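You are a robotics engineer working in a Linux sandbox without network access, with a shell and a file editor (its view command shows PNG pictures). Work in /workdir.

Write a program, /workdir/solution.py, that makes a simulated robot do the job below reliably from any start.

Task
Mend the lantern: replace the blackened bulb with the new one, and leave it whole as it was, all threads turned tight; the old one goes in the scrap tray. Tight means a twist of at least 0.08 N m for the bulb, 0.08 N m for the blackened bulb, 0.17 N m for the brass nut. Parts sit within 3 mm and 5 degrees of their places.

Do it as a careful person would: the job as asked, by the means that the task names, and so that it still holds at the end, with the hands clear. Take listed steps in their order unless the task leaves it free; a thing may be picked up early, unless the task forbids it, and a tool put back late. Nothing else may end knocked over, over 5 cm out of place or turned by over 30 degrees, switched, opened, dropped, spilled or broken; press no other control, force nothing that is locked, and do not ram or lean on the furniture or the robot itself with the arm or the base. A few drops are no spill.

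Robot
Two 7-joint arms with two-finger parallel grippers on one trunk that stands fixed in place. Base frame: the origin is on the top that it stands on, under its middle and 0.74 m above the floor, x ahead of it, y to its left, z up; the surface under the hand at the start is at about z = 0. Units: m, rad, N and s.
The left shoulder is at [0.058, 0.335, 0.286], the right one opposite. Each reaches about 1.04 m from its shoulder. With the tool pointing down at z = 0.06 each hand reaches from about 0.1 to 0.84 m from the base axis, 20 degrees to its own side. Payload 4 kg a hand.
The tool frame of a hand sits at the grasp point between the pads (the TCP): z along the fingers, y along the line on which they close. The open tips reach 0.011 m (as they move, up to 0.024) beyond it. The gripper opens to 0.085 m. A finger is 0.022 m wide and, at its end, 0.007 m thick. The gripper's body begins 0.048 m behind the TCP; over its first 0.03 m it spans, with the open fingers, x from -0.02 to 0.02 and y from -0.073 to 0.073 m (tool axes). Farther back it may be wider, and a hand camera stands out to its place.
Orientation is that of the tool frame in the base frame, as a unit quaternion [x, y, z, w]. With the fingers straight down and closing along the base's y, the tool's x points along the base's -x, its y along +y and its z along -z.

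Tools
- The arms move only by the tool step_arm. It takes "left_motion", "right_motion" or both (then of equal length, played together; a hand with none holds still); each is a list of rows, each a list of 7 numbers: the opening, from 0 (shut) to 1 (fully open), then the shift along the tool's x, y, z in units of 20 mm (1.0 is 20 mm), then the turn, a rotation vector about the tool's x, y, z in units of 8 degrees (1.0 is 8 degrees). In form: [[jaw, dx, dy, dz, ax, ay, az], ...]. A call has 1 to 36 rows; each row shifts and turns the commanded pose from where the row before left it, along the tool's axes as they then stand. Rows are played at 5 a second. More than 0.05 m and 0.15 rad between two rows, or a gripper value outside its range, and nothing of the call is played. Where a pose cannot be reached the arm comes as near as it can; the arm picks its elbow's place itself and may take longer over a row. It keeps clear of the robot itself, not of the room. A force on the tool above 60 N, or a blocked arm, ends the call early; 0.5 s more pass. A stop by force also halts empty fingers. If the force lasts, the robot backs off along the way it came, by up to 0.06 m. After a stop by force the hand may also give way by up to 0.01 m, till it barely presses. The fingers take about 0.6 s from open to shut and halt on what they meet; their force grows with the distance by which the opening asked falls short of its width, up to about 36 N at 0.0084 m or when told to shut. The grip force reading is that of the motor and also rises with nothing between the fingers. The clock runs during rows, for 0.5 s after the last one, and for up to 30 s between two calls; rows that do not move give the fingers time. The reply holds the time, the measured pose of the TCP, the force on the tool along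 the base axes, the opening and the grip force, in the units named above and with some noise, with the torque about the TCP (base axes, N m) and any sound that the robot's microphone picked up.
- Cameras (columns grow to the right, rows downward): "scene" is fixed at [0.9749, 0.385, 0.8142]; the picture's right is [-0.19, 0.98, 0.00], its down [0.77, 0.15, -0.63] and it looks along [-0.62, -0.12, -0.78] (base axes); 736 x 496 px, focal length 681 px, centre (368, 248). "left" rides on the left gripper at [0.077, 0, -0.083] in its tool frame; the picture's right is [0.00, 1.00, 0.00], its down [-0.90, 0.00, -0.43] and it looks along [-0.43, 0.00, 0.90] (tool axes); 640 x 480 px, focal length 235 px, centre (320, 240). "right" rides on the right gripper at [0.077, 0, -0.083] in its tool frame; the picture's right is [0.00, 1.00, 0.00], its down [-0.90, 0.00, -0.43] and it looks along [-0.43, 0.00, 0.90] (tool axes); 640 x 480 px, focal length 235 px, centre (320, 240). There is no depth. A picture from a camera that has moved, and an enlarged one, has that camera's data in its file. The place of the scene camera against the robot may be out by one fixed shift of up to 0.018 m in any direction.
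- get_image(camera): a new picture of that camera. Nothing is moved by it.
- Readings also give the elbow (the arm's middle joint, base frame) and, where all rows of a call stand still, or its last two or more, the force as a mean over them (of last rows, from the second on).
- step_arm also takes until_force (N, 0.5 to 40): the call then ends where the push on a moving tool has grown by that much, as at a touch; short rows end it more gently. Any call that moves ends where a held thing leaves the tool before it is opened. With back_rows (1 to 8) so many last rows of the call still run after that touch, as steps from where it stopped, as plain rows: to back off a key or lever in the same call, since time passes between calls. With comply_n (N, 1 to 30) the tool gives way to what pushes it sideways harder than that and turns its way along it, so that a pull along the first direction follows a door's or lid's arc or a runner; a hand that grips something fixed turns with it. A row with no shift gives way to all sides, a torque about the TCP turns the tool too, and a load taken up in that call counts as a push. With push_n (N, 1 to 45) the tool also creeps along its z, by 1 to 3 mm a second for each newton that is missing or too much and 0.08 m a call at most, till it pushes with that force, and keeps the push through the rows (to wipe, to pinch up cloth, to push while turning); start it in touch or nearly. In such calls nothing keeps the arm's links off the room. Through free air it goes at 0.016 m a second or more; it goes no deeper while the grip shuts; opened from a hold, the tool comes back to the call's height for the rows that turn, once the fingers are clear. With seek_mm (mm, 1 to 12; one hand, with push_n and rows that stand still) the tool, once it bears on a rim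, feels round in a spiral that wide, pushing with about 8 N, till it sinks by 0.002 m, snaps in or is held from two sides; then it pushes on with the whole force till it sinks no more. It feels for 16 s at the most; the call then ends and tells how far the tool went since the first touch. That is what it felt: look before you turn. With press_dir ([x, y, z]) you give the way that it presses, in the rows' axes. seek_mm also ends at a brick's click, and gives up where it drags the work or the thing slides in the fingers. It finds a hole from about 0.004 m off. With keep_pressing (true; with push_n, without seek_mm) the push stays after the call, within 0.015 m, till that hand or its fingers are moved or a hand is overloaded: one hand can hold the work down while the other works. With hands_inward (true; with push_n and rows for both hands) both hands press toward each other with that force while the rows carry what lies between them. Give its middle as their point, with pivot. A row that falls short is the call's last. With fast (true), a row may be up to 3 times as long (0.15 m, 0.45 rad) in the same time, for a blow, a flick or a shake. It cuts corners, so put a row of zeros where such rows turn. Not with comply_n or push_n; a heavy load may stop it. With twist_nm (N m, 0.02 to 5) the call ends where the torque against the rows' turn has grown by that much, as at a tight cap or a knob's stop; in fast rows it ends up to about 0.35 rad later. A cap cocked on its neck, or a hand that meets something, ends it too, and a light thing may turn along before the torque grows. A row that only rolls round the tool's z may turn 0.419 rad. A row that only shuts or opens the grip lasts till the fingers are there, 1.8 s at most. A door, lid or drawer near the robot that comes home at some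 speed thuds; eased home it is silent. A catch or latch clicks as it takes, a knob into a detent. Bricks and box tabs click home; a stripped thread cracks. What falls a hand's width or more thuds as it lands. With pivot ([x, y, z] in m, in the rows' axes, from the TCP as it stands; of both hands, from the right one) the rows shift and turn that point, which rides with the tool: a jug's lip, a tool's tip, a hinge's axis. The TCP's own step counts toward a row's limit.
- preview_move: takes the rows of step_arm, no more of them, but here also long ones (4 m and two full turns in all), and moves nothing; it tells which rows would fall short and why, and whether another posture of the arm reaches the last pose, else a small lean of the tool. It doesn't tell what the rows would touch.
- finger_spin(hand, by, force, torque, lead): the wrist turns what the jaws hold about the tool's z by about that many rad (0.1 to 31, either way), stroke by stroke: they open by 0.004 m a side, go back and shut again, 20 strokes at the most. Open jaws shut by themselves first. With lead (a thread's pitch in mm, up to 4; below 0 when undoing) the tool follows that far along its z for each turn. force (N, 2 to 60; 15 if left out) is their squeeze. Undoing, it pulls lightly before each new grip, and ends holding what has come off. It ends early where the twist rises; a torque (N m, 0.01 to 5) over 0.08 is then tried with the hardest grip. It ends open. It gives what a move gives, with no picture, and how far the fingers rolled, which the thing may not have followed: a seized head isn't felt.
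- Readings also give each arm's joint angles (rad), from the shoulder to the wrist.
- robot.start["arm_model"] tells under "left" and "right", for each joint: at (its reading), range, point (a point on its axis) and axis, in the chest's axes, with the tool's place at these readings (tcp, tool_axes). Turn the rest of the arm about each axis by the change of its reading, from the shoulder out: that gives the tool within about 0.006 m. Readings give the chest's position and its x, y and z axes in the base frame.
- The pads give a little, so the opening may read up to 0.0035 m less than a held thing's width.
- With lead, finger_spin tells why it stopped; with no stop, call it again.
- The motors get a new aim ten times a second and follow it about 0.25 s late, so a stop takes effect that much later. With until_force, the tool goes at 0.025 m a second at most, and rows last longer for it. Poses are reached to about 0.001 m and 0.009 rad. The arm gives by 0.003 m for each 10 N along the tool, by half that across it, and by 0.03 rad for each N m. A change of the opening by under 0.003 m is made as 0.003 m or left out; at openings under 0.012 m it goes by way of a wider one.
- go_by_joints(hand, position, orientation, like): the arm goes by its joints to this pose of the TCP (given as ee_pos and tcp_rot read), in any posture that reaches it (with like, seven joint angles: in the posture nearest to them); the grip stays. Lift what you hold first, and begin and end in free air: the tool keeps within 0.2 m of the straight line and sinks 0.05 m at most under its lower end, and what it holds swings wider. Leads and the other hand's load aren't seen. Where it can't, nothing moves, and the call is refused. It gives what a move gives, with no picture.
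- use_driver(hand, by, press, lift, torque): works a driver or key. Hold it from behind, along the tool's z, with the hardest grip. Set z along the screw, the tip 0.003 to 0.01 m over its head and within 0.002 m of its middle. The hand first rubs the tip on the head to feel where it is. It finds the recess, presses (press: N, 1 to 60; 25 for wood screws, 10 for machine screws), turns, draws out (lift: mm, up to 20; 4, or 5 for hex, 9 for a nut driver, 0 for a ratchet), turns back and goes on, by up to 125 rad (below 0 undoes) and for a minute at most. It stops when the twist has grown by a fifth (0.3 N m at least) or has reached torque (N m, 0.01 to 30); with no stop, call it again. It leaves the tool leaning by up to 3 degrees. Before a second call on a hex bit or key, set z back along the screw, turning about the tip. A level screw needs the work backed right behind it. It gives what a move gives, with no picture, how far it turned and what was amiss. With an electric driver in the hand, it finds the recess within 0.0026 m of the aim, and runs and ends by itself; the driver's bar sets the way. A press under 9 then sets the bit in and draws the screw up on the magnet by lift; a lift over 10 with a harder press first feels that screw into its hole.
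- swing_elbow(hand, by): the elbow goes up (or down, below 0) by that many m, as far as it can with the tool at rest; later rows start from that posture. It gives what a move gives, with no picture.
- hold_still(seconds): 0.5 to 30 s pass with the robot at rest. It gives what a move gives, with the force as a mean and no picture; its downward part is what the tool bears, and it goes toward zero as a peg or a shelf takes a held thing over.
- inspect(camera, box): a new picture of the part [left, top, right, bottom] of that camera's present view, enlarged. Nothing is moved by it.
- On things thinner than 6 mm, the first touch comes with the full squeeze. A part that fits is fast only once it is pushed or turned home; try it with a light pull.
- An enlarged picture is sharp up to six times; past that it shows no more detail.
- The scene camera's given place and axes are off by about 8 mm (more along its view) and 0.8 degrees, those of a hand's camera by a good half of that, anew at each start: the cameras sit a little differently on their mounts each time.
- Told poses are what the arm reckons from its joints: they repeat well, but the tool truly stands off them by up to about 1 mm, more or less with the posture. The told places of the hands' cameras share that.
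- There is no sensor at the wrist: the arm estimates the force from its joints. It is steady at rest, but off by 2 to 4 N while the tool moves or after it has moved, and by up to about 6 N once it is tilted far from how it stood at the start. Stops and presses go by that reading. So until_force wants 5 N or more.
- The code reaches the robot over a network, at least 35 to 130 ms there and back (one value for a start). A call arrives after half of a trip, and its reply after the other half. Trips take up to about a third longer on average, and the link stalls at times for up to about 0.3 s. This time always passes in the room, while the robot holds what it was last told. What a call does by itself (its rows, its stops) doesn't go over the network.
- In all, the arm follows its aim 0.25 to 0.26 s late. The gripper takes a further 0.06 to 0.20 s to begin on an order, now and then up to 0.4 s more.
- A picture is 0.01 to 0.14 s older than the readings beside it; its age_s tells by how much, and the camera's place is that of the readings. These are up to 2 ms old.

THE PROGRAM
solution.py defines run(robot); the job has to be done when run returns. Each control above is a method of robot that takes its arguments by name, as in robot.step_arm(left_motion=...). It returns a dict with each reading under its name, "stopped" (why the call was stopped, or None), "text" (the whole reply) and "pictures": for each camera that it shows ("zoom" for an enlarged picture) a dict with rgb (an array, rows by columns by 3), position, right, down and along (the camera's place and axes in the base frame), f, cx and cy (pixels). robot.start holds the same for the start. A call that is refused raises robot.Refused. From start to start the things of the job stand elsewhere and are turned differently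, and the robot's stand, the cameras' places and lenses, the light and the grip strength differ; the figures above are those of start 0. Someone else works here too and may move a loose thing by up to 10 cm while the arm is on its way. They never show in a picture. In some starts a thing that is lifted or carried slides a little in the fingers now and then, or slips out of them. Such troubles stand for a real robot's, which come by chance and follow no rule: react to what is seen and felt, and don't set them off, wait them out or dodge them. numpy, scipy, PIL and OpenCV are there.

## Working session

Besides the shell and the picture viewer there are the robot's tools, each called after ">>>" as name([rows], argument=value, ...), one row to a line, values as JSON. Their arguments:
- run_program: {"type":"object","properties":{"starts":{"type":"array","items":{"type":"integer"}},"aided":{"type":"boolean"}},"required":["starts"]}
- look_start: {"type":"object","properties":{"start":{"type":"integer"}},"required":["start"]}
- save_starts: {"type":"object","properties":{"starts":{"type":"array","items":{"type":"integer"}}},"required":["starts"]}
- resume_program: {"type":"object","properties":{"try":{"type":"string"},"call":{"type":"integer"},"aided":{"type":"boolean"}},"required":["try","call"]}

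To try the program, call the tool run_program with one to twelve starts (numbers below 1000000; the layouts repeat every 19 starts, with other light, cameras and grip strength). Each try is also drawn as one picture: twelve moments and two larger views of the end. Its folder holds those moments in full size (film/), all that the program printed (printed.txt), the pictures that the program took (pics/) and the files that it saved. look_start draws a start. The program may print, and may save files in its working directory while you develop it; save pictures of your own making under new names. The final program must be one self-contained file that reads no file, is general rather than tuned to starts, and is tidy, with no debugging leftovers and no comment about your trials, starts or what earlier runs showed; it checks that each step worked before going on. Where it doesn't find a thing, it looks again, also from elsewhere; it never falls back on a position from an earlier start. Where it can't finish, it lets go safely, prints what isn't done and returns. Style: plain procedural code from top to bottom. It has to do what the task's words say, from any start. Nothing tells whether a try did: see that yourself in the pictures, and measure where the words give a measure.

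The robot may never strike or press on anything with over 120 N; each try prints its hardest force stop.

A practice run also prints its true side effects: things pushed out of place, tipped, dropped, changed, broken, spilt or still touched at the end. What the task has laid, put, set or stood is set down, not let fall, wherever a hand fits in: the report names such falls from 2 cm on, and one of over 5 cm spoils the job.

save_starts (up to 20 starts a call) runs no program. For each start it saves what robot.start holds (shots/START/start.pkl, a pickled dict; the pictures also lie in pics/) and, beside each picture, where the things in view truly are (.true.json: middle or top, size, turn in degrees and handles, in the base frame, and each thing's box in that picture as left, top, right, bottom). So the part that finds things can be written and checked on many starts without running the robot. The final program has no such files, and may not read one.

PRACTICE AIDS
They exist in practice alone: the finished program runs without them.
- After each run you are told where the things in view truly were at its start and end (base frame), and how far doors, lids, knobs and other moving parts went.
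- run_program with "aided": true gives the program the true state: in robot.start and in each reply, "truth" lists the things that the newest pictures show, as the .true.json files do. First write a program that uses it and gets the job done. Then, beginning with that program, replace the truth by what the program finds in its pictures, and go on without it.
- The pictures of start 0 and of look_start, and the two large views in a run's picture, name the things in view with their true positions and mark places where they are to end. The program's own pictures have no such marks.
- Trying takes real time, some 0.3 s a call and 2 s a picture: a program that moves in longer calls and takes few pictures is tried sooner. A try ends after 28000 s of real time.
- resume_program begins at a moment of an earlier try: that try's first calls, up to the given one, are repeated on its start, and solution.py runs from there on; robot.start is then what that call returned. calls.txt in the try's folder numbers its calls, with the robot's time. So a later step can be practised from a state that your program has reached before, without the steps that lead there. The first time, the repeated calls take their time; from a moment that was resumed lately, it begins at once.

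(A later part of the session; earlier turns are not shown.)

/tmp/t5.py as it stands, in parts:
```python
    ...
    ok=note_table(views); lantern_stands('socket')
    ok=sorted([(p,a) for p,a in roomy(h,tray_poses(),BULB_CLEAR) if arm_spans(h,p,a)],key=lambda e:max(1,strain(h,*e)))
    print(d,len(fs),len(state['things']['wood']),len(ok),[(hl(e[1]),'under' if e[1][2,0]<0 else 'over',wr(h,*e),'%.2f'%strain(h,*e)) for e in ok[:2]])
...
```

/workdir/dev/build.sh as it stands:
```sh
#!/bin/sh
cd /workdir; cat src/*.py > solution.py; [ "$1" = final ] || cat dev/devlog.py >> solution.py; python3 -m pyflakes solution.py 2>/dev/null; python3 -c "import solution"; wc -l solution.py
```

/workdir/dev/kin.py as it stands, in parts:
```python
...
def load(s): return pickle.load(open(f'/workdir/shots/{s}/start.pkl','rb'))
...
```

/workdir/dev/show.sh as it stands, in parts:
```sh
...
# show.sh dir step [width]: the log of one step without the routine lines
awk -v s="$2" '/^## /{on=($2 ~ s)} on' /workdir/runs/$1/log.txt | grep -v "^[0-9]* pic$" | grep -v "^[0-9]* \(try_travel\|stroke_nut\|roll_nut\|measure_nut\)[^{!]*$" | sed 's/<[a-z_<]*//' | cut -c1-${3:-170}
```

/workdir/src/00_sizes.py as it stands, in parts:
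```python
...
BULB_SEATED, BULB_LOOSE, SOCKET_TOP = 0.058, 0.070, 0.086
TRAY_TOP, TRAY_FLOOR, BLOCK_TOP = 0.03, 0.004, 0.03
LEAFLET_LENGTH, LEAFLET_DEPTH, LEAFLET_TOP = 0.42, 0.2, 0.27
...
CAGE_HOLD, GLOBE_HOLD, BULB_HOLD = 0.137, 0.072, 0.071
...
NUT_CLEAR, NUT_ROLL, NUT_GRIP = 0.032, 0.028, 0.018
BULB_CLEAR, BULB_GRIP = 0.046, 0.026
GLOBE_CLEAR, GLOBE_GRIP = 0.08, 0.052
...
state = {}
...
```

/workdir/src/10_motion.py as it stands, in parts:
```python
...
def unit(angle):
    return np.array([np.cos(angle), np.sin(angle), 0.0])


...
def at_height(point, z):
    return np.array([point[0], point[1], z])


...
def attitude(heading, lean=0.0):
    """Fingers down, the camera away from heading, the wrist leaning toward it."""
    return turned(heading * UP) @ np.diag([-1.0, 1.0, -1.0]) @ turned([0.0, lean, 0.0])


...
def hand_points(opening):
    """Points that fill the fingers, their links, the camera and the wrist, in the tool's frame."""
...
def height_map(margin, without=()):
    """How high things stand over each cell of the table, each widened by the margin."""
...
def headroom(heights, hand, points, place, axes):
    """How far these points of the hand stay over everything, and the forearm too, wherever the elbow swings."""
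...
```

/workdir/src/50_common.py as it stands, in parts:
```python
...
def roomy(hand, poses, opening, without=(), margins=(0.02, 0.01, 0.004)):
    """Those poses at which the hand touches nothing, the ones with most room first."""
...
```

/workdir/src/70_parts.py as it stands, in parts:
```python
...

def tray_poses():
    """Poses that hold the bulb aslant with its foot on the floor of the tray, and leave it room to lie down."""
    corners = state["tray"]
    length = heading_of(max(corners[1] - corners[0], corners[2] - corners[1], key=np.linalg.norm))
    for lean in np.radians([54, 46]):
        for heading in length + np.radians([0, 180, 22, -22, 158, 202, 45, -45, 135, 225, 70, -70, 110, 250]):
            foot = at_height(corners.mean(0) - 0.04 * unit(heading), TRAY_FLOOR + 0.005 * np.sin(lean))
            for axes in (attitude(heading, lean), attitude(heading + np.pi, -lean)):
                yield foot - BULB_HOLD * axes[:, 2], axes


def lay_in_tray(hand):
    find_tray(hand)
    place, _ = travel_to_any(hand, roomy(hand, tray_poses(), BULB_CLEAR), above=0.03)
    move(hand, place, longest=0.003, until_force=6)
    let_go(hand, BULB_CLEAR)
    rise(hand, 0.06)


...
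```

View /tmp/b.png

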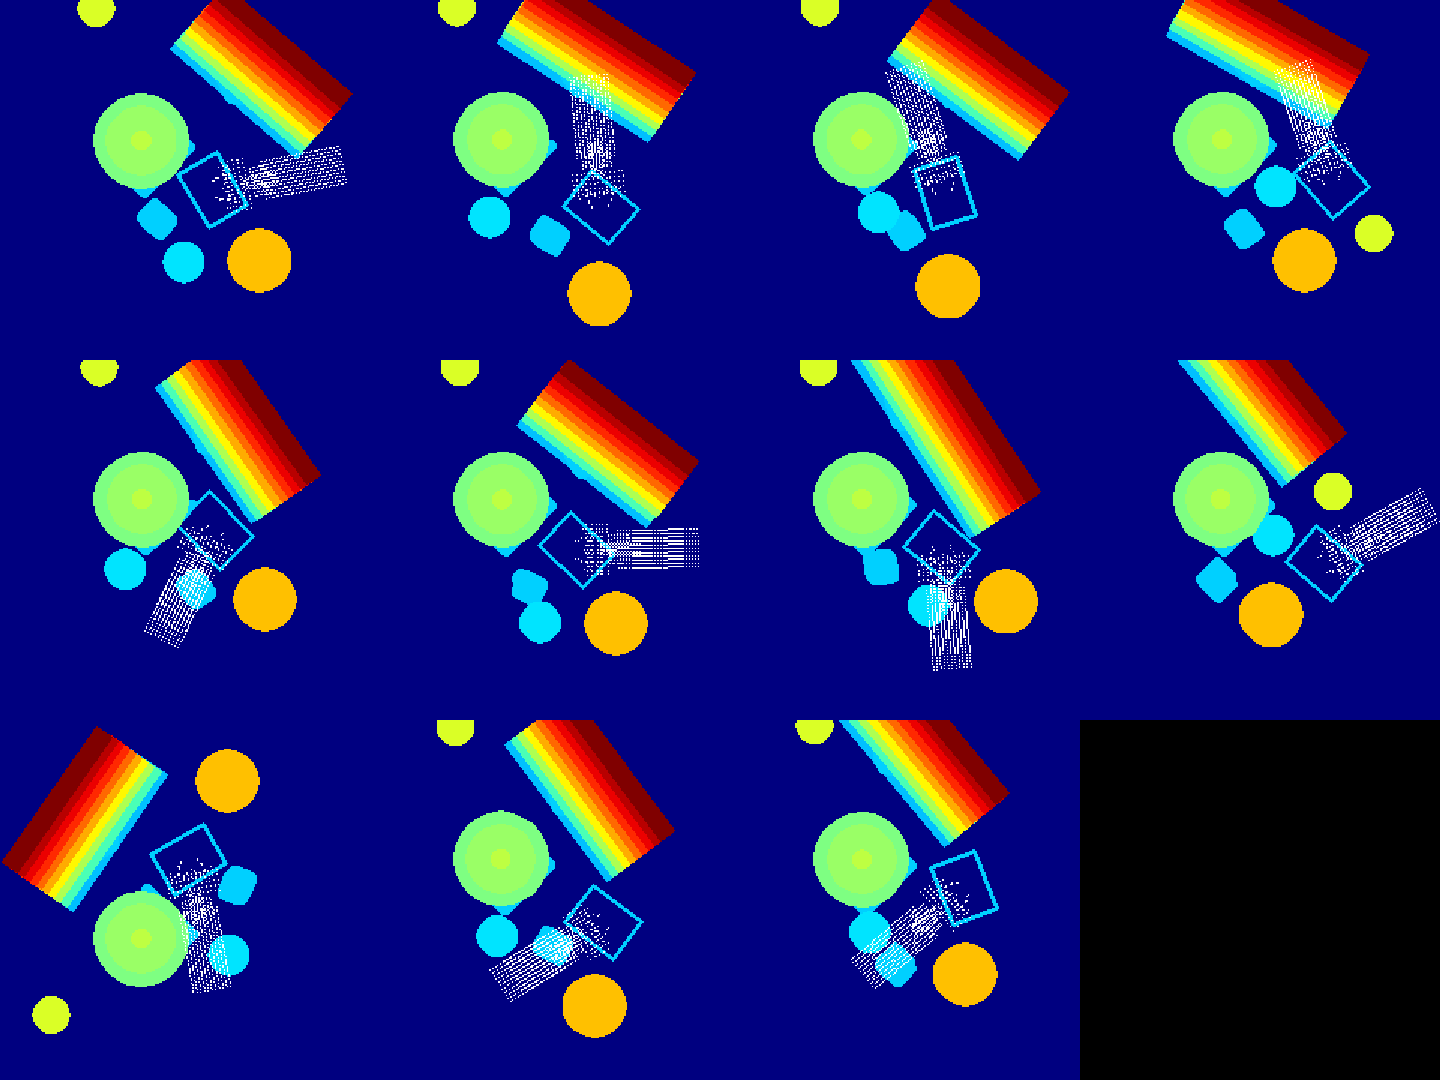

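```bash
cd /workdir && python3 - <<'EOF'
import sys; sys.path.insert(0,'dev'); from ed import *
P='70_parts.py'
fn(P,'tray_poses','''def tray_poses(hand):
    """Poses that hold the bulb aslant with its foot on the tray's floor, those with most room about the wrist first."""
    poses = []
    for heading in np.radians(np.arange(0, 360, 15)):
        foot = at_height(state["tray"].mean(0) - 0.04 * unit(heading), TRAY_FLOOR + 0.004)
        poses += [(foot - BULB_HOLD * axes[:, 2], axes) for axes in (attitude(heading, TRAY_LEAN), attitude(heading + np.pi, -TRAY_LEAN))]
    heights, points = height_map(0.06, ["tray"]), hand_points(BULB_CLEAR)
    return sorted(roomy(hand, poses, BULB_CLEAR), key=lambda each: -round(headroom(heights, hand, points[points[:, 2] < -0.08], *each), 2))
''')
sub(P,'roomy(hand, tray_poses(), BULB_CLEAR)','tray_poses(hand)')
sub('00_sizes.py','BULB_CLEAR, BULB_GRIP = 0.046, 0.026','BULB_CLEAR, BULB_GRIP, TRAY_LEAN = 0.046, 0.026, np.radians(48)')
EOF
dev/build.sh; sed -i 's/roomy(h,tray_poses(),BULB_CLEAR)/tray_poses(h)/' /tmp/t5.py; python3 /tmp/t5.py; python3 - <<'EOF'
import json
for t in json.load(open('/workdir/shots/1/pics/000_scene.true.json'))['things']: print(t['name'],t.get('size'),t.get('foot_top_z'))
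EOF
```

```text
1581 solution.py
runs/021_start1 2 4 29 [('y-165 l48', 'under', 'd0.63 b95 r-20', '0.91'), ('y30 l48', 'under', 'd0.35 b49 r81', '0.78')]
runs/021_start10 2 5 30 [('y-150 l48', 'under', 'd0.67 b99 r-29', '0.97'), ('y-90 l48', 'under', 'd0.45 b52 r-70', '0.68')]
runs/021_start13 2 4 34 [('y-180 l48', 'under', 'd0.68 b109 r-13', '0.99'), ('y-165 l48', 'under', 'd0.66 b101 r-20', '0.95')]
runs/021_start14 2 4 23 [('y-135 l48', 'under', 'd0.65 b93 r-32', '0.94'), ('y-75 l48', 'under', 'd0.42 b49 r-79', '0.77')]
runs/021_start15 2 4 16 [('y60 l48', 'under', 'd0.44 b59 r52', '0.64'), ('y45 l48', 'under', 'd0.38 b51 r69', '0.69')]
runs/021_start18 2 5 24 [('y30 l48', 'under', 'd0.36 b49 r81', '0.78'), ('y45 l48', 'under', 'd0.43 b55 r61', '0.62')]
runs/021_start4 2 4 19 [('y30 l48', 'under', 'd0.36 b49 r83', '0.80'), ('y45 l48', 'under', 'd0.43 b55 r62', '0.62')]
runs/021_start5 3 5 20 [('y-150 l48', 'under', 'd0.68 b102 r-29', '0.99'), ('y-135 l48', 'under', 'd0.64 b89 r-35', '0.93')]
runs/021_start6 2 4 29 [('y120 l48', 'under', 'd0.59 b80 r36', '0.85'), ('y135 l48', 'under', 'd0.63 b91 r29', '0.91')]
runs/021_start7 2 4 21 [('y30 l48', 'under', 'd0.43 b49 r78', '0.75'), ('y-75 l48', 'under', 'd0.40 b46 r-89', '0.87')]
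runs/021_start8 3 5 22 [('y30 l48', 'under', 'd0.36 b46 r95', '0.93'), ('y45 l48', 'under', 'd0.42 b51 r72', '0.70')]
glass globe [0.058, 0.058, 0.094] [0.056, 0.15]
wire cage [0.156, 0.09, 0.128] [0.056, 0.184]
bulb [0.033, 0.033, 0.079] [-0.003, 0.036]
brass nut [0.025, 0.024, 0.016] [0.059, 0.075]
brass nut [0.025, 0.024, 0.016] [0.059, 0.075]
blackened bulb [0.033, 0.033, 0.079] [0.058, 0.137]
scrap tray [0.148, 0.108] None
scrap tray [0.16, 0.12, 0.03] [0.0, 0.03]
bulb block [0.07, 0.07, 0.024] [0.0, 0.024]
leaflet [0.42, 0.193, 0.265] [0.0, 0.265]
```

View /tmp/b.png

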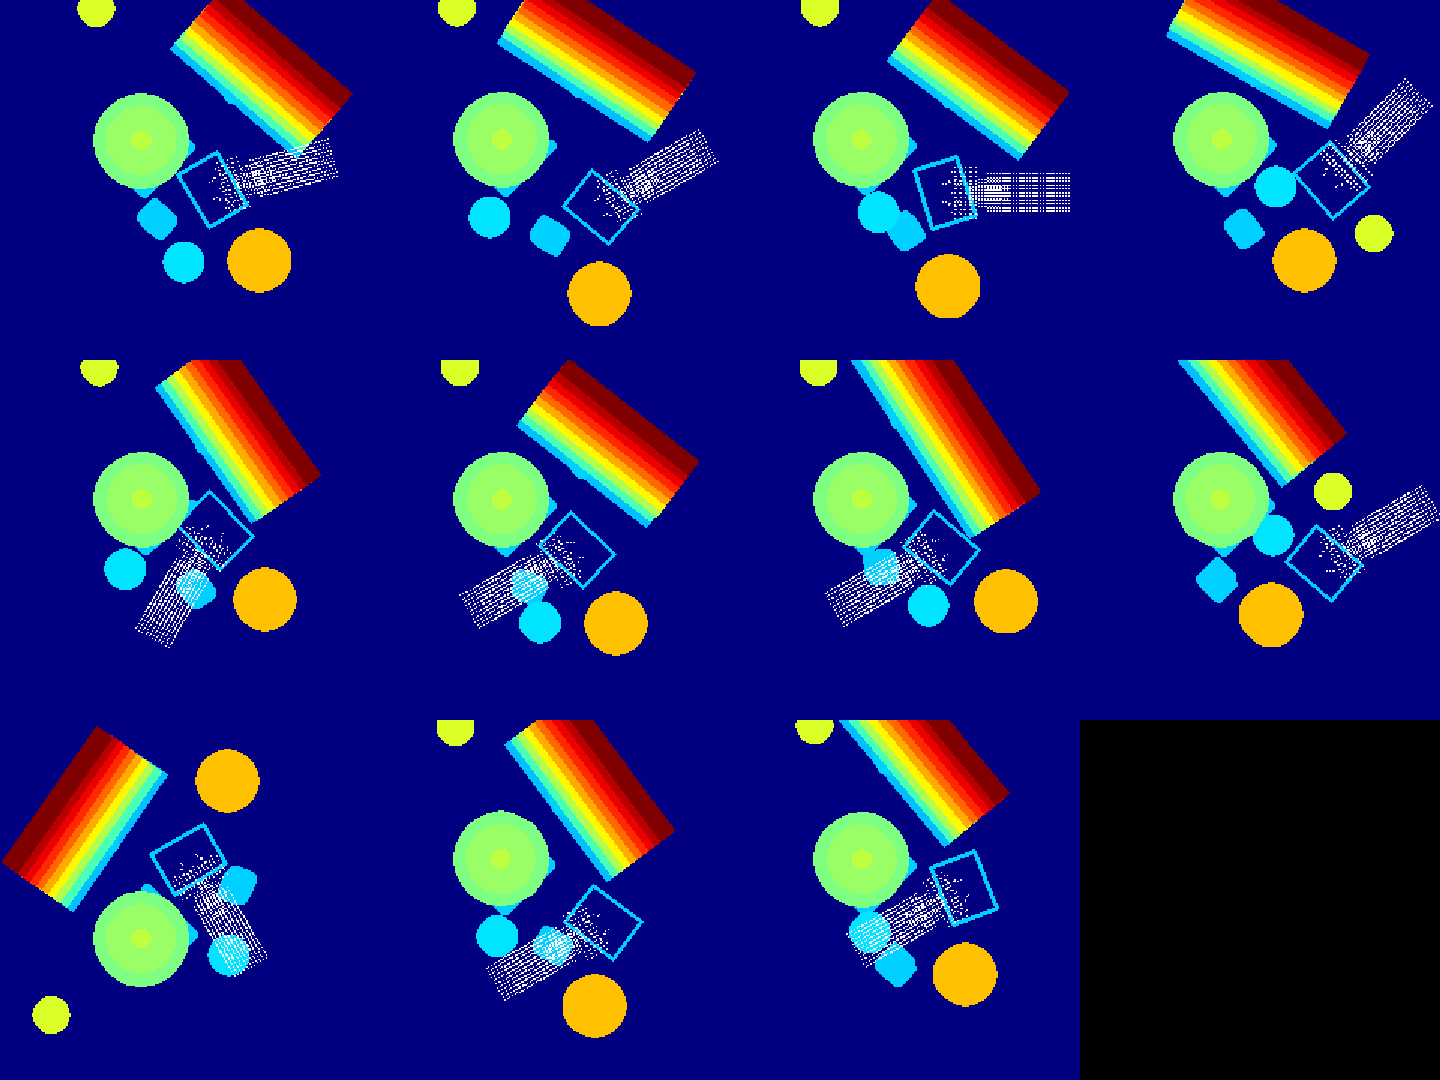

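```bash
cd /workdir && sed -i 's/BLOCK_TOP = 0.03, 0.004, 0.03/BLOCK_TOP = 0.03, 0.004, 0.026/' src/00_sizes.py && dev/build.sh
```

```text
1581 solution.py
```

>>> run_program(starts=[38,39,40,41,44,47,49,50,51,52,54,55], aided=true)

```text
start 38: the program ran to its end; ended at 1115 s after 486 calls; force stops 0; side effects: none; picture: runs/022_start38/film.png
truly, at the start (base frame, m): glass globe middle [0.389, 0.247, 0.103], turned 45.0 degrees; wire cage middle [0.389, 0.247, 0.12], turned 45.0 degrees; bulb middle [0.488, 0.386, 0.016], turned 7.0 degrees; brass nut middle [0.342, 0.201, 0.067], turned 45.0 degrees; brass nut middle [0.436, 0.294, 0.067], turned 45.0 degrees; blackened bulb middle [0.389, 0.247, 0.098], turned 45.0 degrees; scrap tray top [0.567, 0.527, 0.004], turned -126.0 degrees; leaflet middle [0.278, 0.534, 0.133], turned 40.0 degrees; scrap tray middle [0.567, 0.527, 0.015], turned 54.0 degrees; bulb block middle [0.565, 0.313, 0.012], turned 70.0 degrees
truly, at the end (base frame, m): glass globe middle [0.389, 0.247, 0.103], turned 44.0 degrees; wire cage middle [0.389, 0.246, 0.12], turned 45.0 degrees; bulb middle [0.389, 0.247, 0.098], turned -60.0 degrees; brass nut middle [0.342, 0.201, 0.067], turned -127.0 degrees; brass nut middle [0.436, 0.294, 0.067], turned 76.0 degrees; blackened bulb middle [0.563, 0.52, 0.021], turned 167.0 degrees; scrap tray top [0.567, 0.527, 0.004], turned -126.0 degrees; leaflet middle [0.278, 0.534, 0.133], turned 40.0 degrees; scrap tray middle [0.567, 0.527, 0.015], turned 54.0 degrees; bulb block middle [0.565, 0.313, 0.012], turned 70.0 degrees
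The lantern is mended.

start 39: the program ran to its end; ended at 1289 s after 562 calls; force stops 0; side effects: none; picture: runs/022_start39/film.png
truly, at the start (base frame, m): glass globe middle [0.247, -0.389, 0.103], turned -45.0 degrees; wire cage middle [0.247, -0.389, 0.12], turned -45.0 degrees; bulb middle [0.363, -0.708, 0.016], turned -67.0 degrees; brass nut middle [0.294, -0.436, 0.067], turned -45.0 degrees; blackened bulb middle [0.247, -0.389, 0.098], turned -45.0 degrees; scrap tray top [0.439, -0.519, 0.004], turned 121.0 degrees; scrap tray middle [0.439, -0.519, 0.015], turned -59.0 degrees; leaflet middle [0.56, -0.22, 0.133], turned -41.0 degrees; bulb block middle [0.291, -0.6, 0.012], turned -41.0 degrees
truly, at the end (base frame, m): glass globe middle [0.249, -0.389, 0.103], turned -47.0 degrees; wire cage middle [0.248, -0.39, 0.12], turned -45.0 degrees; bulb middle [0.247, -0.389, 0.098], turned -37.0 degrees; brass nut middle [0.201, -0.342, 0.067], turned 114.0 degrees; brass nut middle [0.294, -0.436, 0.067], turned 83.0 degrees; blackened bulb middle [0.449, -0.515, 0.021], turned 103.0 degrees; scrap tray top [0.439, -0.519, 0.004], turned 121.0 degrees; bulb block middle [0.291, -0.6, 0.012], turned -41.0 degrees; scrap tray middle [0.439, -0.519, 0.015], turned -59.0 degrees
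Trying again: the right hand lost what it held.
The lantern is mended.

start 40: the program ran to its end; ended at 1218 s after 505 calls; force stops 0; side effects: none; picture: runs/022_start40/film.png
truly, at the start (base frame, m): glass globe middle [0.247, -0.389, 0.103], turned -45.0 degrees; wire cage middle [0.247, -0.389, 0.12], turned -45.0 degrees; bulb middle [0.359, -0.549, 0.016], turned -19.0 degrees; brass nut middle [0.201, -0.342, 0.067], turned -45.0 degrees; brass nut middle [0.294, -0.436, 0.067], turned -45.0 degrees; blackened bulb middle [0.247, -0.389, 0.098], turned -45.0 degrees; scrap tray top [0.493, -0.608, 0.004], turned 137.0 degrees; scrap tray middle [0.493, -0.608, 0.015], turned -43.0 degrees; bulb block middle [0.267, -0.618, 0.012], turned -44.0 degrees; leaflet middle [0.39, -0.189, 0.133], turned -55.0 degrees
truly, at the end (base frame, m): glass globe middle [0.247, -0.389, 0.103], turned -51.0 degrees; wire cage middle [0.247, -0.388, 0.12], turned -45.0 degrees; bulb middle [0.247, -0.389, 0.098], turned -113.0 degrees; brass nut middle [0.201, -0.342, 0.067], turned 92.0 degrees; brass nut middle [0.294, -0.436, 0.067], turned 113.0 degrees; blackened bulb middle [0.481, -0.61, 0.021], turned -77.0 degrees; scrap tray top [0.493, -0.608, 0.004], turned 137.0 degrees; bulb block middle [0.267, -0.618, 0.012], turned -44.0 degrees; scrap tray middle [0.493, -0.608, 0.015], turned -43.0 degrees; leaflet middle [0.39, -0.189, 0.133], turned -55.0 degrees
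The lantern is mended.

start 41: the program ran to its end; ended at 1219 s after 510 calls; force stops 0; side effects: none; picture: runs/022_start41/film.png
truly, at the start (base frame, m): glass globe middle [0.247, -0.389, 0.103], turned -45.0 degrees; wire cage middle [0.247, -0.389, 0.12], turned -45.0 degrees; bulb middle [0.311, -0.692, 0.016], turned -134.0 degrees; brass nut middle [0.201, -0.342, 0.067], turned -45.0 degrees; brass nut middle [0.294, -0.436, 0.067], turned -45.0 degrees; blackened bulb middle [0.247, -0.389, 0.098], turned -45.0 degrees; scrap tray top [0.525, -0.533, 0.004], turned 103.0 degrees; leaflet middle [0.406, -0.124, 0.133], turned -38.0 degrees; bulb block middle [0.38, -0.641, 0.012], turned -50.0 degrees
truly, at the end (base frame, m): glass globe middle [0.248, -0.389, 0.103], turned -45.0 degrees; wire cage middle [0.247, -0.388, 0.12], turned -45.0 degrees; bulb middle [0.247, -0.389, 0.098], turned 17.0 degrees; brass nut middle [0.201, -0.342, 0.067], turned -99.0 degrees; brass nut middle [0.294, -0.436, 0.067], turned 113.0 degrees; blackened bulb middle [0.529, -0.527, 0.021], turned 118.0 degrees; scrap tray top [0.525, -0.533, 0.004], turned 103.0 degrees; bulb block middle [0.38, -0.641, 0.012], turned -50.0 degrees; leaflet middle [0.406, -0.124, 0.133], turned -38.0 degrees
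The lantern is mended.

start 44: the program ran to its end; ended at 1090 s after 482 calls; force stops 0; side effects: none; picture: runs/022_start44/film.png
truly, at the start (base frame, m): glass globe middle [0.389, 0.247, 0.103], turned 45.0 degrees; wire cage middle [0.389, 0.247, 0.12], turned 45.0 degrees; bulb middle [0.61, 0.212, 0.016], turned -99.0 degrees; brass nut middle [0.342, 0.201, 0.067], turned 45.0 degrees; brass nut middle [0.436, 0.294, 0.067], turned 45.0 degrees; blackened bulb middle [0.389, 0.247, 0.098], turned 45.0 degrees; scrap tray top [0.515, 0.459, 0.004], turned -150.0 degrees; leaflet middle [0.253, 0.561, 0.133], turned 55.0 degrees; scrap tray middle [0.515, 0.459, 0.015], turned 30.0 degrees
truly, at the end (base frame, m): glass globe middle [0.388, 0.247, 0.103], turned 44.0 degrees; wire cage middle [0.389, 0.247, 0.12], turned 45.0 degrees; bulb middle [0.389, 0.247, 0.098], turned -83.0 degrees; brass nut middle [0.342, 0.201, 0.067], turned -136.0 degrees; brass nut middle [0.436, 0.294, 0.067], turned 113.0 degrees; blackened bulb middle [0.513, 0.455, 0.021], turned -150.0 degrees; scrap tray top [0.515, 0.459, 0.004], turned -150.0 degrees; leaflet middle [0.253, 0.561, 0.133], turned 55.0 degrees; scrap tray middle [0.515, 0.459, 0.015], turned 30.0 degrees
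Trying again: the new bulb has to be laid where it is easier to take.
The lantern is mended.

start 47: the program ran to its end; ended at 1277 s after 528 calls; force stops 0; side effects: none; picture: runs/022_start47/film.png
truly, at the start (base frame, m): glass globe middle [0.247, -0.389, 0.103], turned -45.0 degrees; wire cage middle [0.247, -0.389, 0.12], turned -45.0 degrees; bulb middle [0.21, -0.576, 0.016], turned -37.0 degrees; brass nut middle [0.201, -0.342, 0.067], turned -45.0 degrees; brass nut middle [0.294, -0.436, 0.067], turned -45.0 degrees; blackened bulb middle [0.247, -0.389, 0.098], turned -45.0 degrees; scrap tray top [0.517, -0.557, 0.004], turned 155.0 degrees; leaflet middle [0.394, -0.202, 0.133], turned -48.0 degrees; scrap tray middle [0.517, -0.557, 0.015], turned -25.0 degrees; bulb block middle [0.405, -0.649, 0.012], turned -48.0 degrees
truly, at the end (base frame, m): glass globe middle [0.247, -0.389, 0.103], turned -45.0 degrees; wire cage middle [0.247, -0.389, 0.12], turned -45.0 degrees; brass nut middle [0.201, -0.342, 0.067], turned -74.0 degrees; blackened bulb middle [0.503, -0.548, 0.021], turned 105.0 degrees; scrap tray top [0.517, -0.557, 0.004], turned 155.0 degrees; bulb block middle [0.405, -0.649, 0.012], turned -48.0 degrees; scrap tray middle [0.517, -0.557, 0.015], turned -25.0 degrees
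Trying again: the new bulb has to be laid where it is easier to take.
The lantern is mended.

start 49: the program ran to its end; ended at 1010 s after 478 calls; force stops 0; side effects: none; picture: runs/022_start49/film.png
truly, at the start (base frame, m): glass globe middle [0.247, -0.389, 0.103], turned -45.0 degrees; wire cage middle [0.247, -0.389, 0.12], turned -45.0 degrees; bulb middle [0.423, -0.732, 0.016], turned -70.0 degrees; brass nut middle [0.201, -0.342, 0.067], turned -45.0 degrees; brass nut middle [0.294, -0.436, 0.067], turned -45.0 degrees; blackened bulb middle [0.247, -0.389, 0.098], turned -45.0 degrees; scrap tray top [0.459, -0.515, 0.004], turned 136.0 degrees; leaflet middle [0.47, -0.226, 0.133], turned -39.0 degrees; bulb block middle [0.319, -0.621, 0.012], turned -23.0 degrees; scrap tray middle [0.459, -0.515, 0.015], turned -44.0 degrees
truly, at the end (base frame, m): glass globe middle [0.247, -0.389, 0.103], turned -45.0 degrees; wire cage middle [0.387, -0.501, 0.066], turned -103.0 degrees; bulb middle [0.247, -0.389, 0.098], turned -107.0 degrees; brass nut middle [0.237, -0.314, 0.064], turned 106.0 degrees; brass nut middle [0.256, -0.462, 0.064], turned -171.0 degrees; blackened bulb middle [0.476, -0.552, 0.02], turned -71.0 degrees; scrap tray top [0.458, -0.517, 0.004], turned 136.0 degrees; bulb block middle [0.319, -0.621, 0.012], turned -23.0 degrees; scrap tray middle [0.458, -0.517, 0.015], turned -44.0 degrees; leaflet middle [0.47, -0.226, 0.133], turned -39.0 degrees
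Trying again: the right hand lost what it held.
Trying again: a part does not go into its seat.
Trying again: the right hand lost what it held.
Stopped: the cage is not to be seen. Not done: putting back the cage, screwing the far nut tight, screwing the near nut tight.

start 50: the program ran to its end; ended at 1276 s after 566 calls; force stops 0; side effects: none; picture: runs/022_start50/film.png
truly, at the start (base frame, m): glass globe middle [0.247, -0.389, 0.103], turned -45.0 degrees; wire cage middle [0.247, -0.389, 0.12], turned -45.0 degrees; bulb middle [0.242, -0.6, 0.016], turned -94.0 degrees; brass nut middle [0.201, -0.342, 0.067], turned -45.0 degrees; brass nut middle [0.294, -0.436, 0.067], turned -45.0 degrees; blackened bulb middle [0.247, -0.389, 0.098], turned -45.0 degrees; scrap tray top [0.467, -0.507, 0.004], turned 150.0 degrees; leaflet middle [0.45, -0.158, 0.133], turned -53.0 degrees; bulb block middle [0.328, -0.665, 0.012], turned -84.0 degrees; scrap tray middle [0.467, -0.507, 0.015], turned -30.0 degrees
truly, at the end (base frame, m): glass globe middle [0.248, -0.388, 0.103], turned -51.0 degrees; wire cage middle [0.247, -0.388, 0.12], turned -45.0 degrees; bulb middle [0.247, -0.389, 0.098], turned 89.0 degrees; brass nut middle [0.201, -0.342, 0.067], turned 12.0 degrees; brass nut middle [0.294, -0.436, 0.067], turned 46.0 degrees; blackened bulb middle [0.475, -0.508, 0.021], turned 87.0 degrees; bulb block middle [0.328, -0.665, 0.012], turned -84.0 degrees; leaflet middle [0.45, -0.158, 0.133], turned -53.0 degrees
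Trying again: the new bulb has slid in the fingers.
The lantern is mended.

start 51: the program ran to its end; ended at 612 s after 249 calls; force stops 0; side effects: none; picture: runs/022_start51/film.png
truly, at the start (base frame, m): glass globe middle [0.247, -0.389, 0.103], turned -45.0 degrees; wire cage middle [0.247, -0.389, 0.12], turned -45.0 degrees; bulb middle [0.291, -0.592, 0.016], turned -20.0 degrees; brass nut middle [0.201, -0.342, 0.067], turned -45.0 degrees; brass nut middle [0.294, -0.436, 0.067], turned -45.0 degrees; blackened bulb middle [0.247, -0.389, 0.098], turned -45.0 degrees; scrap tray top [0.469, -0.53, 0.004], turned -72.0 degrees; scrap tray middle [0.469, -0.53, 0.015], turned 108.0 degrees; bulb block middle [0.368, -0.637, 0.012], turned -58.0 degrees; leaflet middle [0.547, -0.232, 0.133], turned -37.0 degrees
truly, at the end (base frame, m): glass globe middle [0.13, -0.035, 0.047], turned 49.0 degrees; wire cage middle [0.498, -0.766, 0.064], turned -135.0 degrees; bulb middle [0.291, -0.592, 0.016], turned -20.0 degrees; brass nut middle [0.237, -0.315, 0.064], turned 105.0 degrees; brass nut middle [0.256, -0.462, 0.064], turned 154.0 degrees; blackened bulb middle [0.469, -0.525, 0.021], turned 89.0 degrees; scrap tray top [0.469, -0.53, 0.004], turned -72.0 degrees; scrap tray middle [0.469, -0.53, 0.015], turned 108.0 degrees; leaflet middle [0.547, -0.232, 0.133], turned -37.0 degrees; bulb block middle [0.368, -0.637, 0.012], turned -58.0 degrees
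Stopped: the right hand finds no clear way. Not done: screwing the new bulb tight, putting back the globe, putting back the cage, screwing the far nut tight, screwing the near nut tight.

start 52: the program ran to its end; ended at 1209 s after 502 calls; force stops 0; side effects: none; picture: runs/022_start52/film.png
truly, at the start (base frame, m): glass globe middle [0.247, -0.389, 0.103], turned -45.0 degrees; wire cage middle [0.247, -0.389, 0.12], turned -45.0 degrees; bulb middle [0.377, -0.521, 0.016], turned 101.0 degrees; brass nut middle [0.201, -0.342, 0.067], turned -45.0 degrees; brass nut middle [0.294, -0.436, 0.067], turned -45.0 degrees; blackened bulb middle [0.247, -0.389, 0.098], turned -45.0 degrees; scrap tray top [0.542, -0.496, 0.004], turned 131.0 degrees; leaflet middle [0.389, -0.169, 0.133], turned -29.0 degrees; bulb block middle [0.308, -0.631, 0.012], turned -55.0 degrees; scrap tray middle [0.542, -0.496, 0.015], turned -49.0 degrees
truly, at the end (base frame, m): glass globe middle [0.248, -0.389, 0.103], turned -45.0 degrees; wire cage middle [0.248, -0.389, 0.12], turned -45.0 degrees; bulb middle [0.247, -0.389, 0.098], turned -104.0 degrees; brass nut middle [0.201, -0.342, 0.067], turned 22.0 degrees; brass nut middle [0.294, -0.436, 0.067], turned 150.0 degrees; blackened bulb middle [0.546, -0.497, 0.021], turned 131.0 degrees; scrap tray top [0.542, -0.496, 0.004], turned 131.0 degrees; bulb block middle [0.308, -0.631, 0.012], turned -55.0 degrees; leaflet middle [0.389, -0.169, 0.133], turned -29.0 degrees
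The lantern is mended.

start 54: the program ran to its end; ended at 1215 s after 500 calls; force stops 0; side effects: none; picture: runs/022_start54/film.png
truly, at the start (base frame, m): glass globe middle [0.247, -0.389, 0.103], turned -45.0 degrees; wire cage middle [0.247, -0.389, 0.12], turned -45.0 degrees; bulb middle [0.26, -0.656, 0.016], turned -124.0 degrees; brass nut middle [0.294, -0.436, 0.067], turned -45.0 degrees; blackened bulb middle [0.247, -0.389, 0.098], turned -45.0 degrees; scrap tray top [0.538, -0.536, 0.004], turned 126.0 degrees; bulb block middle [0.364, -0.611, 0.012], turned -54.0 degrees; leaflet middle [0.374, -0.194, 0.133], turned -34.0 degrees; scrap tray middle [0.538, -0.536, 0.015], turned -54.0 degrees
truly, at the end (base frame, m): glass globe middle [0.248, -0.388, 0.103], turned -45.0 degrees; wire cage middle [0.248, -0.388, 0.12], turned -45.0 degrees; bulb middle [0.247, -0.389, 0.098], turned -73.0 degrees; brass nut middle [0.201, -0.342, 0.067], turned 174.0 degrees; brass nut middle [0.294, -0.436, 0.067], turned -34.0 degrees; blackened bulb middle [0.53, -0.541, 0.021], turned 122.0 degrees; scrap tray top [0.538, -0.536, 0.004], turned 126.0 degrees; bulb block middle [0.364, -0.611, 0.012], turned -54.0 degrees; leaflet middle [0.374, -0.194, 0.133], turned -34.0 degrees
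The lantern is mended.

start 55: the program ran to its end; ended at 1212 s after 537 calls; force stops 0; side effects: none; picture: runs/022_start55/film.png
truly, at the start (base frame, m): glass globe middle [0.247, -0.389, 0.103], turned -45.0 degrees; wire cage middle [0.247, -0.389, 0.12], turned -45.0 degrees; bulb middle [0.26, -0.567, 0.016], turned -107.0 degrees; brass nut middle [0.201, -0.342, 0.067], turned -45.0 degrees; brass nut middle [0.294, -0.436, 0.067], turned -45.0 degrees; blackened bulb middle [0.247, -0.389, 0.098], turned -45.0 degrees; scrap tray top [0.535, -0.459, 0.004], turned 136.0 degrees; bulb block middle [0.452, -0.574, 0.012], turned -46.0 degrees; leaflet middle [0.384, -0.144, 0.133], turned -55.0 degrees; scrap tray middle [0.535, -0.459, 0.015], turned -44.0 degrees
truly, at the end (base frame, m): glass globe middle [0.248, -0.39, 0.103], turned -46.0 degrees; wire cage middle [0.248, -0.389, 0.12], turned -45.0 degrees; bulb middle [0.247, -0.389, 0.098], turned -77.0 degrees; brass nut middle [0.201, -0.342, 0.067], turned -11.0 degrees; brass nut middle [0.294, -0.436, 0.067], turned 82.0 degrees; blackened bulb middle [0.528, -0.467, 0.021], turned -61.0 degrees; scrap tray top [0.535, -0.459, 0.004], turned 136.0 degrees; leaflet middle [0.387, -0.135, 0.133], turned -60.0 degrees; bulb block middle [0.452, -0.574, 0.012], turned -46.0 degrees
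The lantern is mended.
```

```bash
cd /workdir; grep -h "leant\|struck\|hit" runs/022_start*/log.txt | cut -c1-200 | head; for d in runs/022_start*; do echo "$(basename $d) leant:$(grep -c leant $d/log.txt) noreach:$(grep -c 'no reach' $d/log.txt) straighten:$(grep -c 'straighten' $d/log.txt) maxe:$(grep -o ' e-\?[0-9]*' $d/log.txt | tr -d ' e' | grep . | sort -n | sed -n '1p;$p' | tr '\n' ' ')"; done; grep -n "^## \|RAISE" runs/022_start49/log.txt | cut -c1-160
```

```text
503 measure_nut<do_up_nut<put_back_nut l t1161 201.1 -337.3 96.2 y93 l15 F[ 0 -2 -2] M0.03 w32.1/0 e96 !the left upper arm leant on something, up to 22 N {leaflet [ 388 -139  137] y-56 t3}
505 roll_nut<do_up_nut<put_back_nut l t1162 197.1 -335.6 85.0 y118 l15 F[ 0 -1 -1] M0.02 w32.1/0 e93 !the left upper arm leant on something, up to 17 N {leaflet [ 386 -139  133] y-58 t0}
511 measure_nut<do_up_nut<put_back_nut l t1177 199.8 -337.7 92.9 y93 l16 F[1 1 0] M-0.08 w32.1/0 e96 !the left upper arm leant on something, up to 17 N {leaflet [ 388 -136  136] y-58 t2}
513 tighten_nut<do_up_nut<put_back_nut l t1178 198.0 -334.9 84.4 y118 l14 F[0 0 0] M0.15 w32.1/0 e92 !the left upper arm leant on something, up to 16 N {leaflet [ 387 -136  133] y-59 t0}
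515 tighten_nut<do_up_nut<put_back_nut l t1182 199.9 -335.1 84.9 y94 l14 F[-2  0 -7] M0.31 w24.3/34 e95 !the left upper arm leant on something, up to 15 N {nut0 [ 201 -342   67] y-10 t0 hand[ 2.3 -0.6
516 set_opening<tighten_nut<do_up_nut l t1184 200.0 -335.2 85.1 y94 l14 F[ 1 -2 -1] M-0.05 w32.1/0 e95 !the left upper arm leant on something, up to 9 N
517 tighten_nut<do_up_nut<put_back_nut l t1185 198.6 -337.2 91.6 y117 l15 F[ 1 -1  0] M-0.01 w32.1/0 e93 !the left upper arm leant on something, up to 5 N {leaflet [ 387 -135  133] y-60 t0}
022_start38 leant:0 noreach:0 straighten:0 maxe:-47 28 
022_start39 leant:0 noreach:0 straighten:2 maxe:-100 63 
022_start40 leant:0 noreach:1 straighten:1 maxe:-104 28 
022_start41 leant:0 noreach:1 straighten:3 maxe:-104 67 
022_start44 leant:0 noreach:0 straighten:0 maxe:-56 30 
022_start47 leant:0 noreach:0 straighten:2 maxe:-29 65 
022_start49 leant:0 noreach:0 straighten:2 maxe:-47 53 
022_start50 leant:0 noreach:0 straighten:2 maxe:-102 31 
022_start51 leant:0 noreach:1 straighten:1 maxe:-105 22 
022_start52 leant:0 noreach:0 straighten:2 maxe:-101 27 
022_start54 leant:0 noreach:0 straighten:2 maxe:-90 26 
022_start55 leant:7 noreach:0 straighten:2 maxe:-101 96 
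1:## prepare at call 0 t0
26:## take_off_nut at call 35 t34
121:## take_off_nut at call 121 t240
198:## take_off_cage at call 187 t433
214:## take_off_globe at call 204 t461
228:## scrap_old_bulb at call 219 t488
253:## fit_new_bulb at call 247 t642
292:## put_back_globe at call 287 t786
315:## put_back_cage at call 311 t821
335:  RAISE put_back_cage Slipped('the right hand lost what it held') ['put_back_cage', 'travel_to_any', 'try_travel', 'follow']
337:## put_back_cage at call 332 t843
424:  RAISE put_back_cage Misfit('a part does not go into its seat') ['wrapped', 'put_back_cage', 'lower_into']
426:## put_back_cage at call 423 t962
445:  RAISE put_back_cage Slipped('the right hand lost what it held') ['put_back_cage', 'travel_to_any', 'try_travel', 'follow']
447:## put_back_cage at call 443 t981
472:  RAISE find_cage Trouble('the cage is not to be seen')
473:  RAISE put_back_cage Trouble('the cage is not to be seen') ['wrapped', 'put_back_cage', 'wrapped', 'find_cage']
```

```bash
cd /workdir && awk '/^## /{on=($2 ~ "fit_new")} on' runs/022_start51/log.txt | cut -c1-260 | head -30
```

```text
## fit_new_bulb at call 239 t602
240 set_opening<let_go<pick_new_bulb r t602 399.0 -494.6 199.8 y154 l0 F[ 1 -1 -1] M-0.04 w46.0/0 e-14
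242 try_travel<travel_to_any<look_from_above r t604 240.8 -522.2 199.3 y133 l0 F[2 0 0] M0.04 w46.0/0 e-3 q[-1.3  0.1 -0.4  2.2  0.   0.9 -0. ]
243 pic
245 try_travel<travel_to_any<look_from_above r t605 242.6 -532.3 130.4 y132 l1 F[0 1 1] M0.12 w46.0/0 e-8 q[-1.2  0.3 -0.5  2.3  0.2  0.6 -0.2]
246 pic
  = find_bulb ([ 0.2957 -0.5798  0.0165], 1.11701)
  RAISE pick_new_bulb NoWay('the right hand finds no clear way')
  RAISE fit_new_bulb NoWay('the right hand finds no clear way') ['stand_new_bulb', 'wrapped', 'pick_new_bulb', 'travel_to_any']
247 set_opening<let_go<stand_clear r t609 242.4 -532.1 129.8 y132 l0 F[0 1 0] M0.09 w58.1/0 e-8
249 try_travel<travel_to_any<withdraw r t612 358.9 -444.0 379.9 y159 l0 F[-1  1  0] M-0.03 w58.1/0 e-3 q[-1.   0.  -0.7  1.6  0.   1.5 -0. ]
```

```bash
cd /workdir && sed -n '315,345p;420,473p' runs/022_start49/log.txt | sed 's/<[a-z_<]*//; s/ q\[[^]]*\]//; s/F\[[^]]*\] M[-0-9.]* //' | grep -v " land " | cut -c1-250
```

```text
## put_back_cage at call 311 t821
312 set_opening r t822 246.9 -388.8 178.3 y-107 l0 w50.1/0 e-1
314 try_travel r t823 246.6 -388.8 205.4 y-107 l0 w50.1/0 e-1
315 try_travel r t826 613.9 -675.6 181.9 y148 l0 w50.1/0 e15
316 try_travel r t827 614.8 -674.0 175.1 y149 l0 w50.1/0 e14
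317 pic
  = find_cage ([ 0.6142 -0.6741  0.0015], -3.69326)
319 try_travel r t829 614.4 -673.9 183.5 y148 l0 w50.1/0 e14
320 try_travel r t829 614.3 -673.7 183.4 y148 l0 w50.1/0 e14
321 try_travel r t830 614.6 -674.8 167.7 y148 l0 w50.1/0 e14
322 close_in r t831 614.0 -673.3 167.3 y148 l0 w50.1/0 e14
323 close_in r t833 614.3 -675.1 137.1 y148 l0 w50.1/0 e14
324 set_opening r t834 614.5 -674.9 137.1 y148 l0 w21.9/36 e14 {cage [ 614 -675   64] y-122 t0 hand[-0.3  0.5 73.1]}
325 put_back_cage r t836 614.6 -675.1 156.1 y148 l0 w21.9/36 e14 {cage [ 614 -675   83] y-122 t0 hand[-0.5  0.5 73.1]}
326 pic
  = cage_in_hand ([-0.0004  0.0007  0.1356], 0.00668)
328 try_travel r t837 614.1 -675.0 172.7 y148 l0 w21.9/36 e14 {cage [ 614 -675  100] y-122 t0 hand[-0.   0.2 72.7]}
329 try_travel r t839 503.7 -555.8 211.6 y174 l0 w12.0/0 e6 !row 6 (right hand): the held thing left the tool {cage [ 549 -603   64] y-110 t0} {old [ 451 -517   21] y120 t91} {tray [ 458 -514   15] y-44 t0}
330 set_opening r t840 503.5 -555.8 211.5 y174 l0 w50.1/0 e6
331 leave r t841 503.6 -555.4 262.2 y174 l0 w50.1/0 e6
  RAISE put_back_cage Slipped('the right hand lost what it held') ['put_back_cage', 'travel_to_any', 'try_travel', 'follow']
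332 _run_code r t843 503.8 -555.4 261.7 y174 l0 w50.1/0 e6
## put_back_cage at call 332 t843
333 set_opening r t844 503.8 -555.3 261.8 y174 l0 w50.1/0 e6
335 try_travel r t845 503.1 -555.8 183.4 y174 l0 w50.1/0 e6
336 try_travel r t846 503.4 -556.4 174.6 y174 l0 w50.1/0 e6
337 pic
339 try_travel r t847 503.9 -556.4 183.8 y174 l0 w50.1/0 e6
340 try_travel r t849 486.5 -545.1 280.4 y154 l0 w50.1/0 e8
341 pic
343 try_travel r t851 549.7 -602.1 183.1 y161 l0 w50.1/0 e9
419 try_travel r t954 601.6 -687.2 172.7 y147 l0 w21.3/34 e14 {cage [ 603 -688   95] y-128 t0 hand[ 1.3  0.5 77.7]}
420 feel_down r t958 601.6 -687.5 141.8 y147 l0 w21.3/35 e14 !row 19 (right hand): force {cage [ 603 -688   64] y-128 t0 hand[ 1.2  0.  77.8]}
421 set_opening r t959 601.6 -687.5 141.7 y147 l0 w50.4/0 e14 {cage [ 603 -688   64] y-129 t0 hand[ 1.2  0.  77.7]}
422 leave r t960 601.3 -686.9 192.2 y147 l0 w50.4/0 e14
  RAISE put_back_cage Misfit('a part does not go into its seat') ['wrapped', 'put_back_cage', 'lower_into']
423 _run_code r t962 601.1 -686.6 191.7 y147 l0 w50.4/0 e14
## put_back_cage at call 423 t962
424 set_opening r t963 601.1 -686.6 191.7 y147 l0 w50.4/0 e14
426 try_travel r t964 601.7 -687.8 183.8 y147 l0 w50.4/0 e14
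427 try_travel r t965 601.6 -687.3 174.7 y147 l0 w50.4/0 e14
428 pic
  = find_cage ([ 0.602  -0.6879  0.0015], -3.80308)
430 try_travel r t966 602.0 -687.5 183.4 y147 l0 w50.4/0 e14
431 try_travel r t967 602.2 -687.3 183.2 y142 l0 w50.4/0 e15
432 try_travel r t968 602.3 -687.7 166.8 y142 l0 w50.4/0 e14
433 close_in r t969 600.9 -688.3 166.9 y142 l0 w50.4/0 e15
434 close_in r t970 602.5 -688.1 136.8 y142 l0 w50.4/0 e14
435 set_opening r t972 602.4 -687.9 137.3 y142 l0 w21.9/34 e15
436 put_back_cage r t973 602.4 -688.1 157.6 y142 l0 w21.9/34 e14 {cage [ 603 -688   84] y-129 t0 hand[ 0.3 -0.4 73.6]}
437 pic
  = cage_in_hand ([-0.0003  0.0002  0.1361], 0.00240)
439 try_travel r t975 602.1 -688.1 170.5 y142 l0 w21.9/34 e14 {cage [ 602 -688   97] y-129 t0 hand[-0.1 -0.  73.5]}
440 try_travel r t978 375.0 -460.7 291.3 y-161 l0 w12.3/0 e-0 !row 12 (right hand): the held thing left the tool {cage [ 387 -503   70] y-104 t69} {old [ 478 -557   20] y-71 t91} {tray [ 458 -517   15] y-44 t0}
441 set_opening r t979 375.0 -460.8 291.4 y-161 l0 w50.4/0 e-0 {cage [ 387 -501   66] y-103 t72} {old [ 476 -552   20] y-71 t91}
442 leave r t980 374.7 -460.8 341.3 y-161 l0 w50.4/0 e-0
  RAISE put_back_cage Slipped('the right hand lost what it held') ['put_back_cage', 'travel_to_any', 'try_travel', 'follow']
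443 _run_code r t981 374.7 -460.8 341.5 y-161 l0 w50.4/0 e-0
## put_back_cage at call 443 t981
444 set_opening r t982 374.6 -460.8 341.5 y-161 l0 w50.4/0 e-0
446 try_travel r t984 375.1 -460.9 183.2 y-161 l0 w50.4/0 e1
447 try_travel r t985 375.1 -461.4 174.9 y-161 l0 w50.4/0 e1
448 pic
450 try_travel r t986 374.7 -460.9 183.7 y-161 l0 w50.4/0 e1
451 try_travel r t987 375.4 -460.6 280.1 y-161 l0 w50.4/0 e-0
452 pic
454 try_travel r t990 420.4 -498.7 183.3 y162 l1 w50.4/0 e4
455 try_travel r t991 419.8 -498.8 174.5 y162 l0 w50.4/0 e4
456 pic
458 try_travel r t992 419.4 -498.1 183.2 y162 l0 w50.4/0 e4
459 try_travel r t993 406.5 -486.1 183.9 y154 l0 w50.4/0 e4
460 try_travel r t994 406.9 -486.7 175.5 y154 l0 w50.4/0 e4
461 pic
463 try_travel r t995 407.1 -486.9 183.3 y154 l0 w50.4/0 e4
464 try_travel r t998 425.8 -485.6 280.0 y102 l0 w50.4/0 e7
465 pic
467 try_travel r t1000 485.4 -554.5 182.8 y118 l0 w50.4/0 e10
468 try_travel r t1001 486.7 -552.8 175.6 y118 l0 w50.4/0 e10
469 pic
471 try_travel r t1003 486.6 -553.7 183.7 y118 l0 w50.4/0 e10
472 try_travel r t1004 473.8 -541.4 182.7 y106 l0 w50.4/0 e11
473 try_travel r t1005 473.5 -541.6 175.1 y106 l0 w50.4/0 e11
474 pic
  RAISE find_cage Trouble('the cage is not to be seen')
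  RAISE put_back_cage Trouble('the cage is not to be seen') ['wrapped', 'put_back_cage', 'wrapped', 'find_cage']
```

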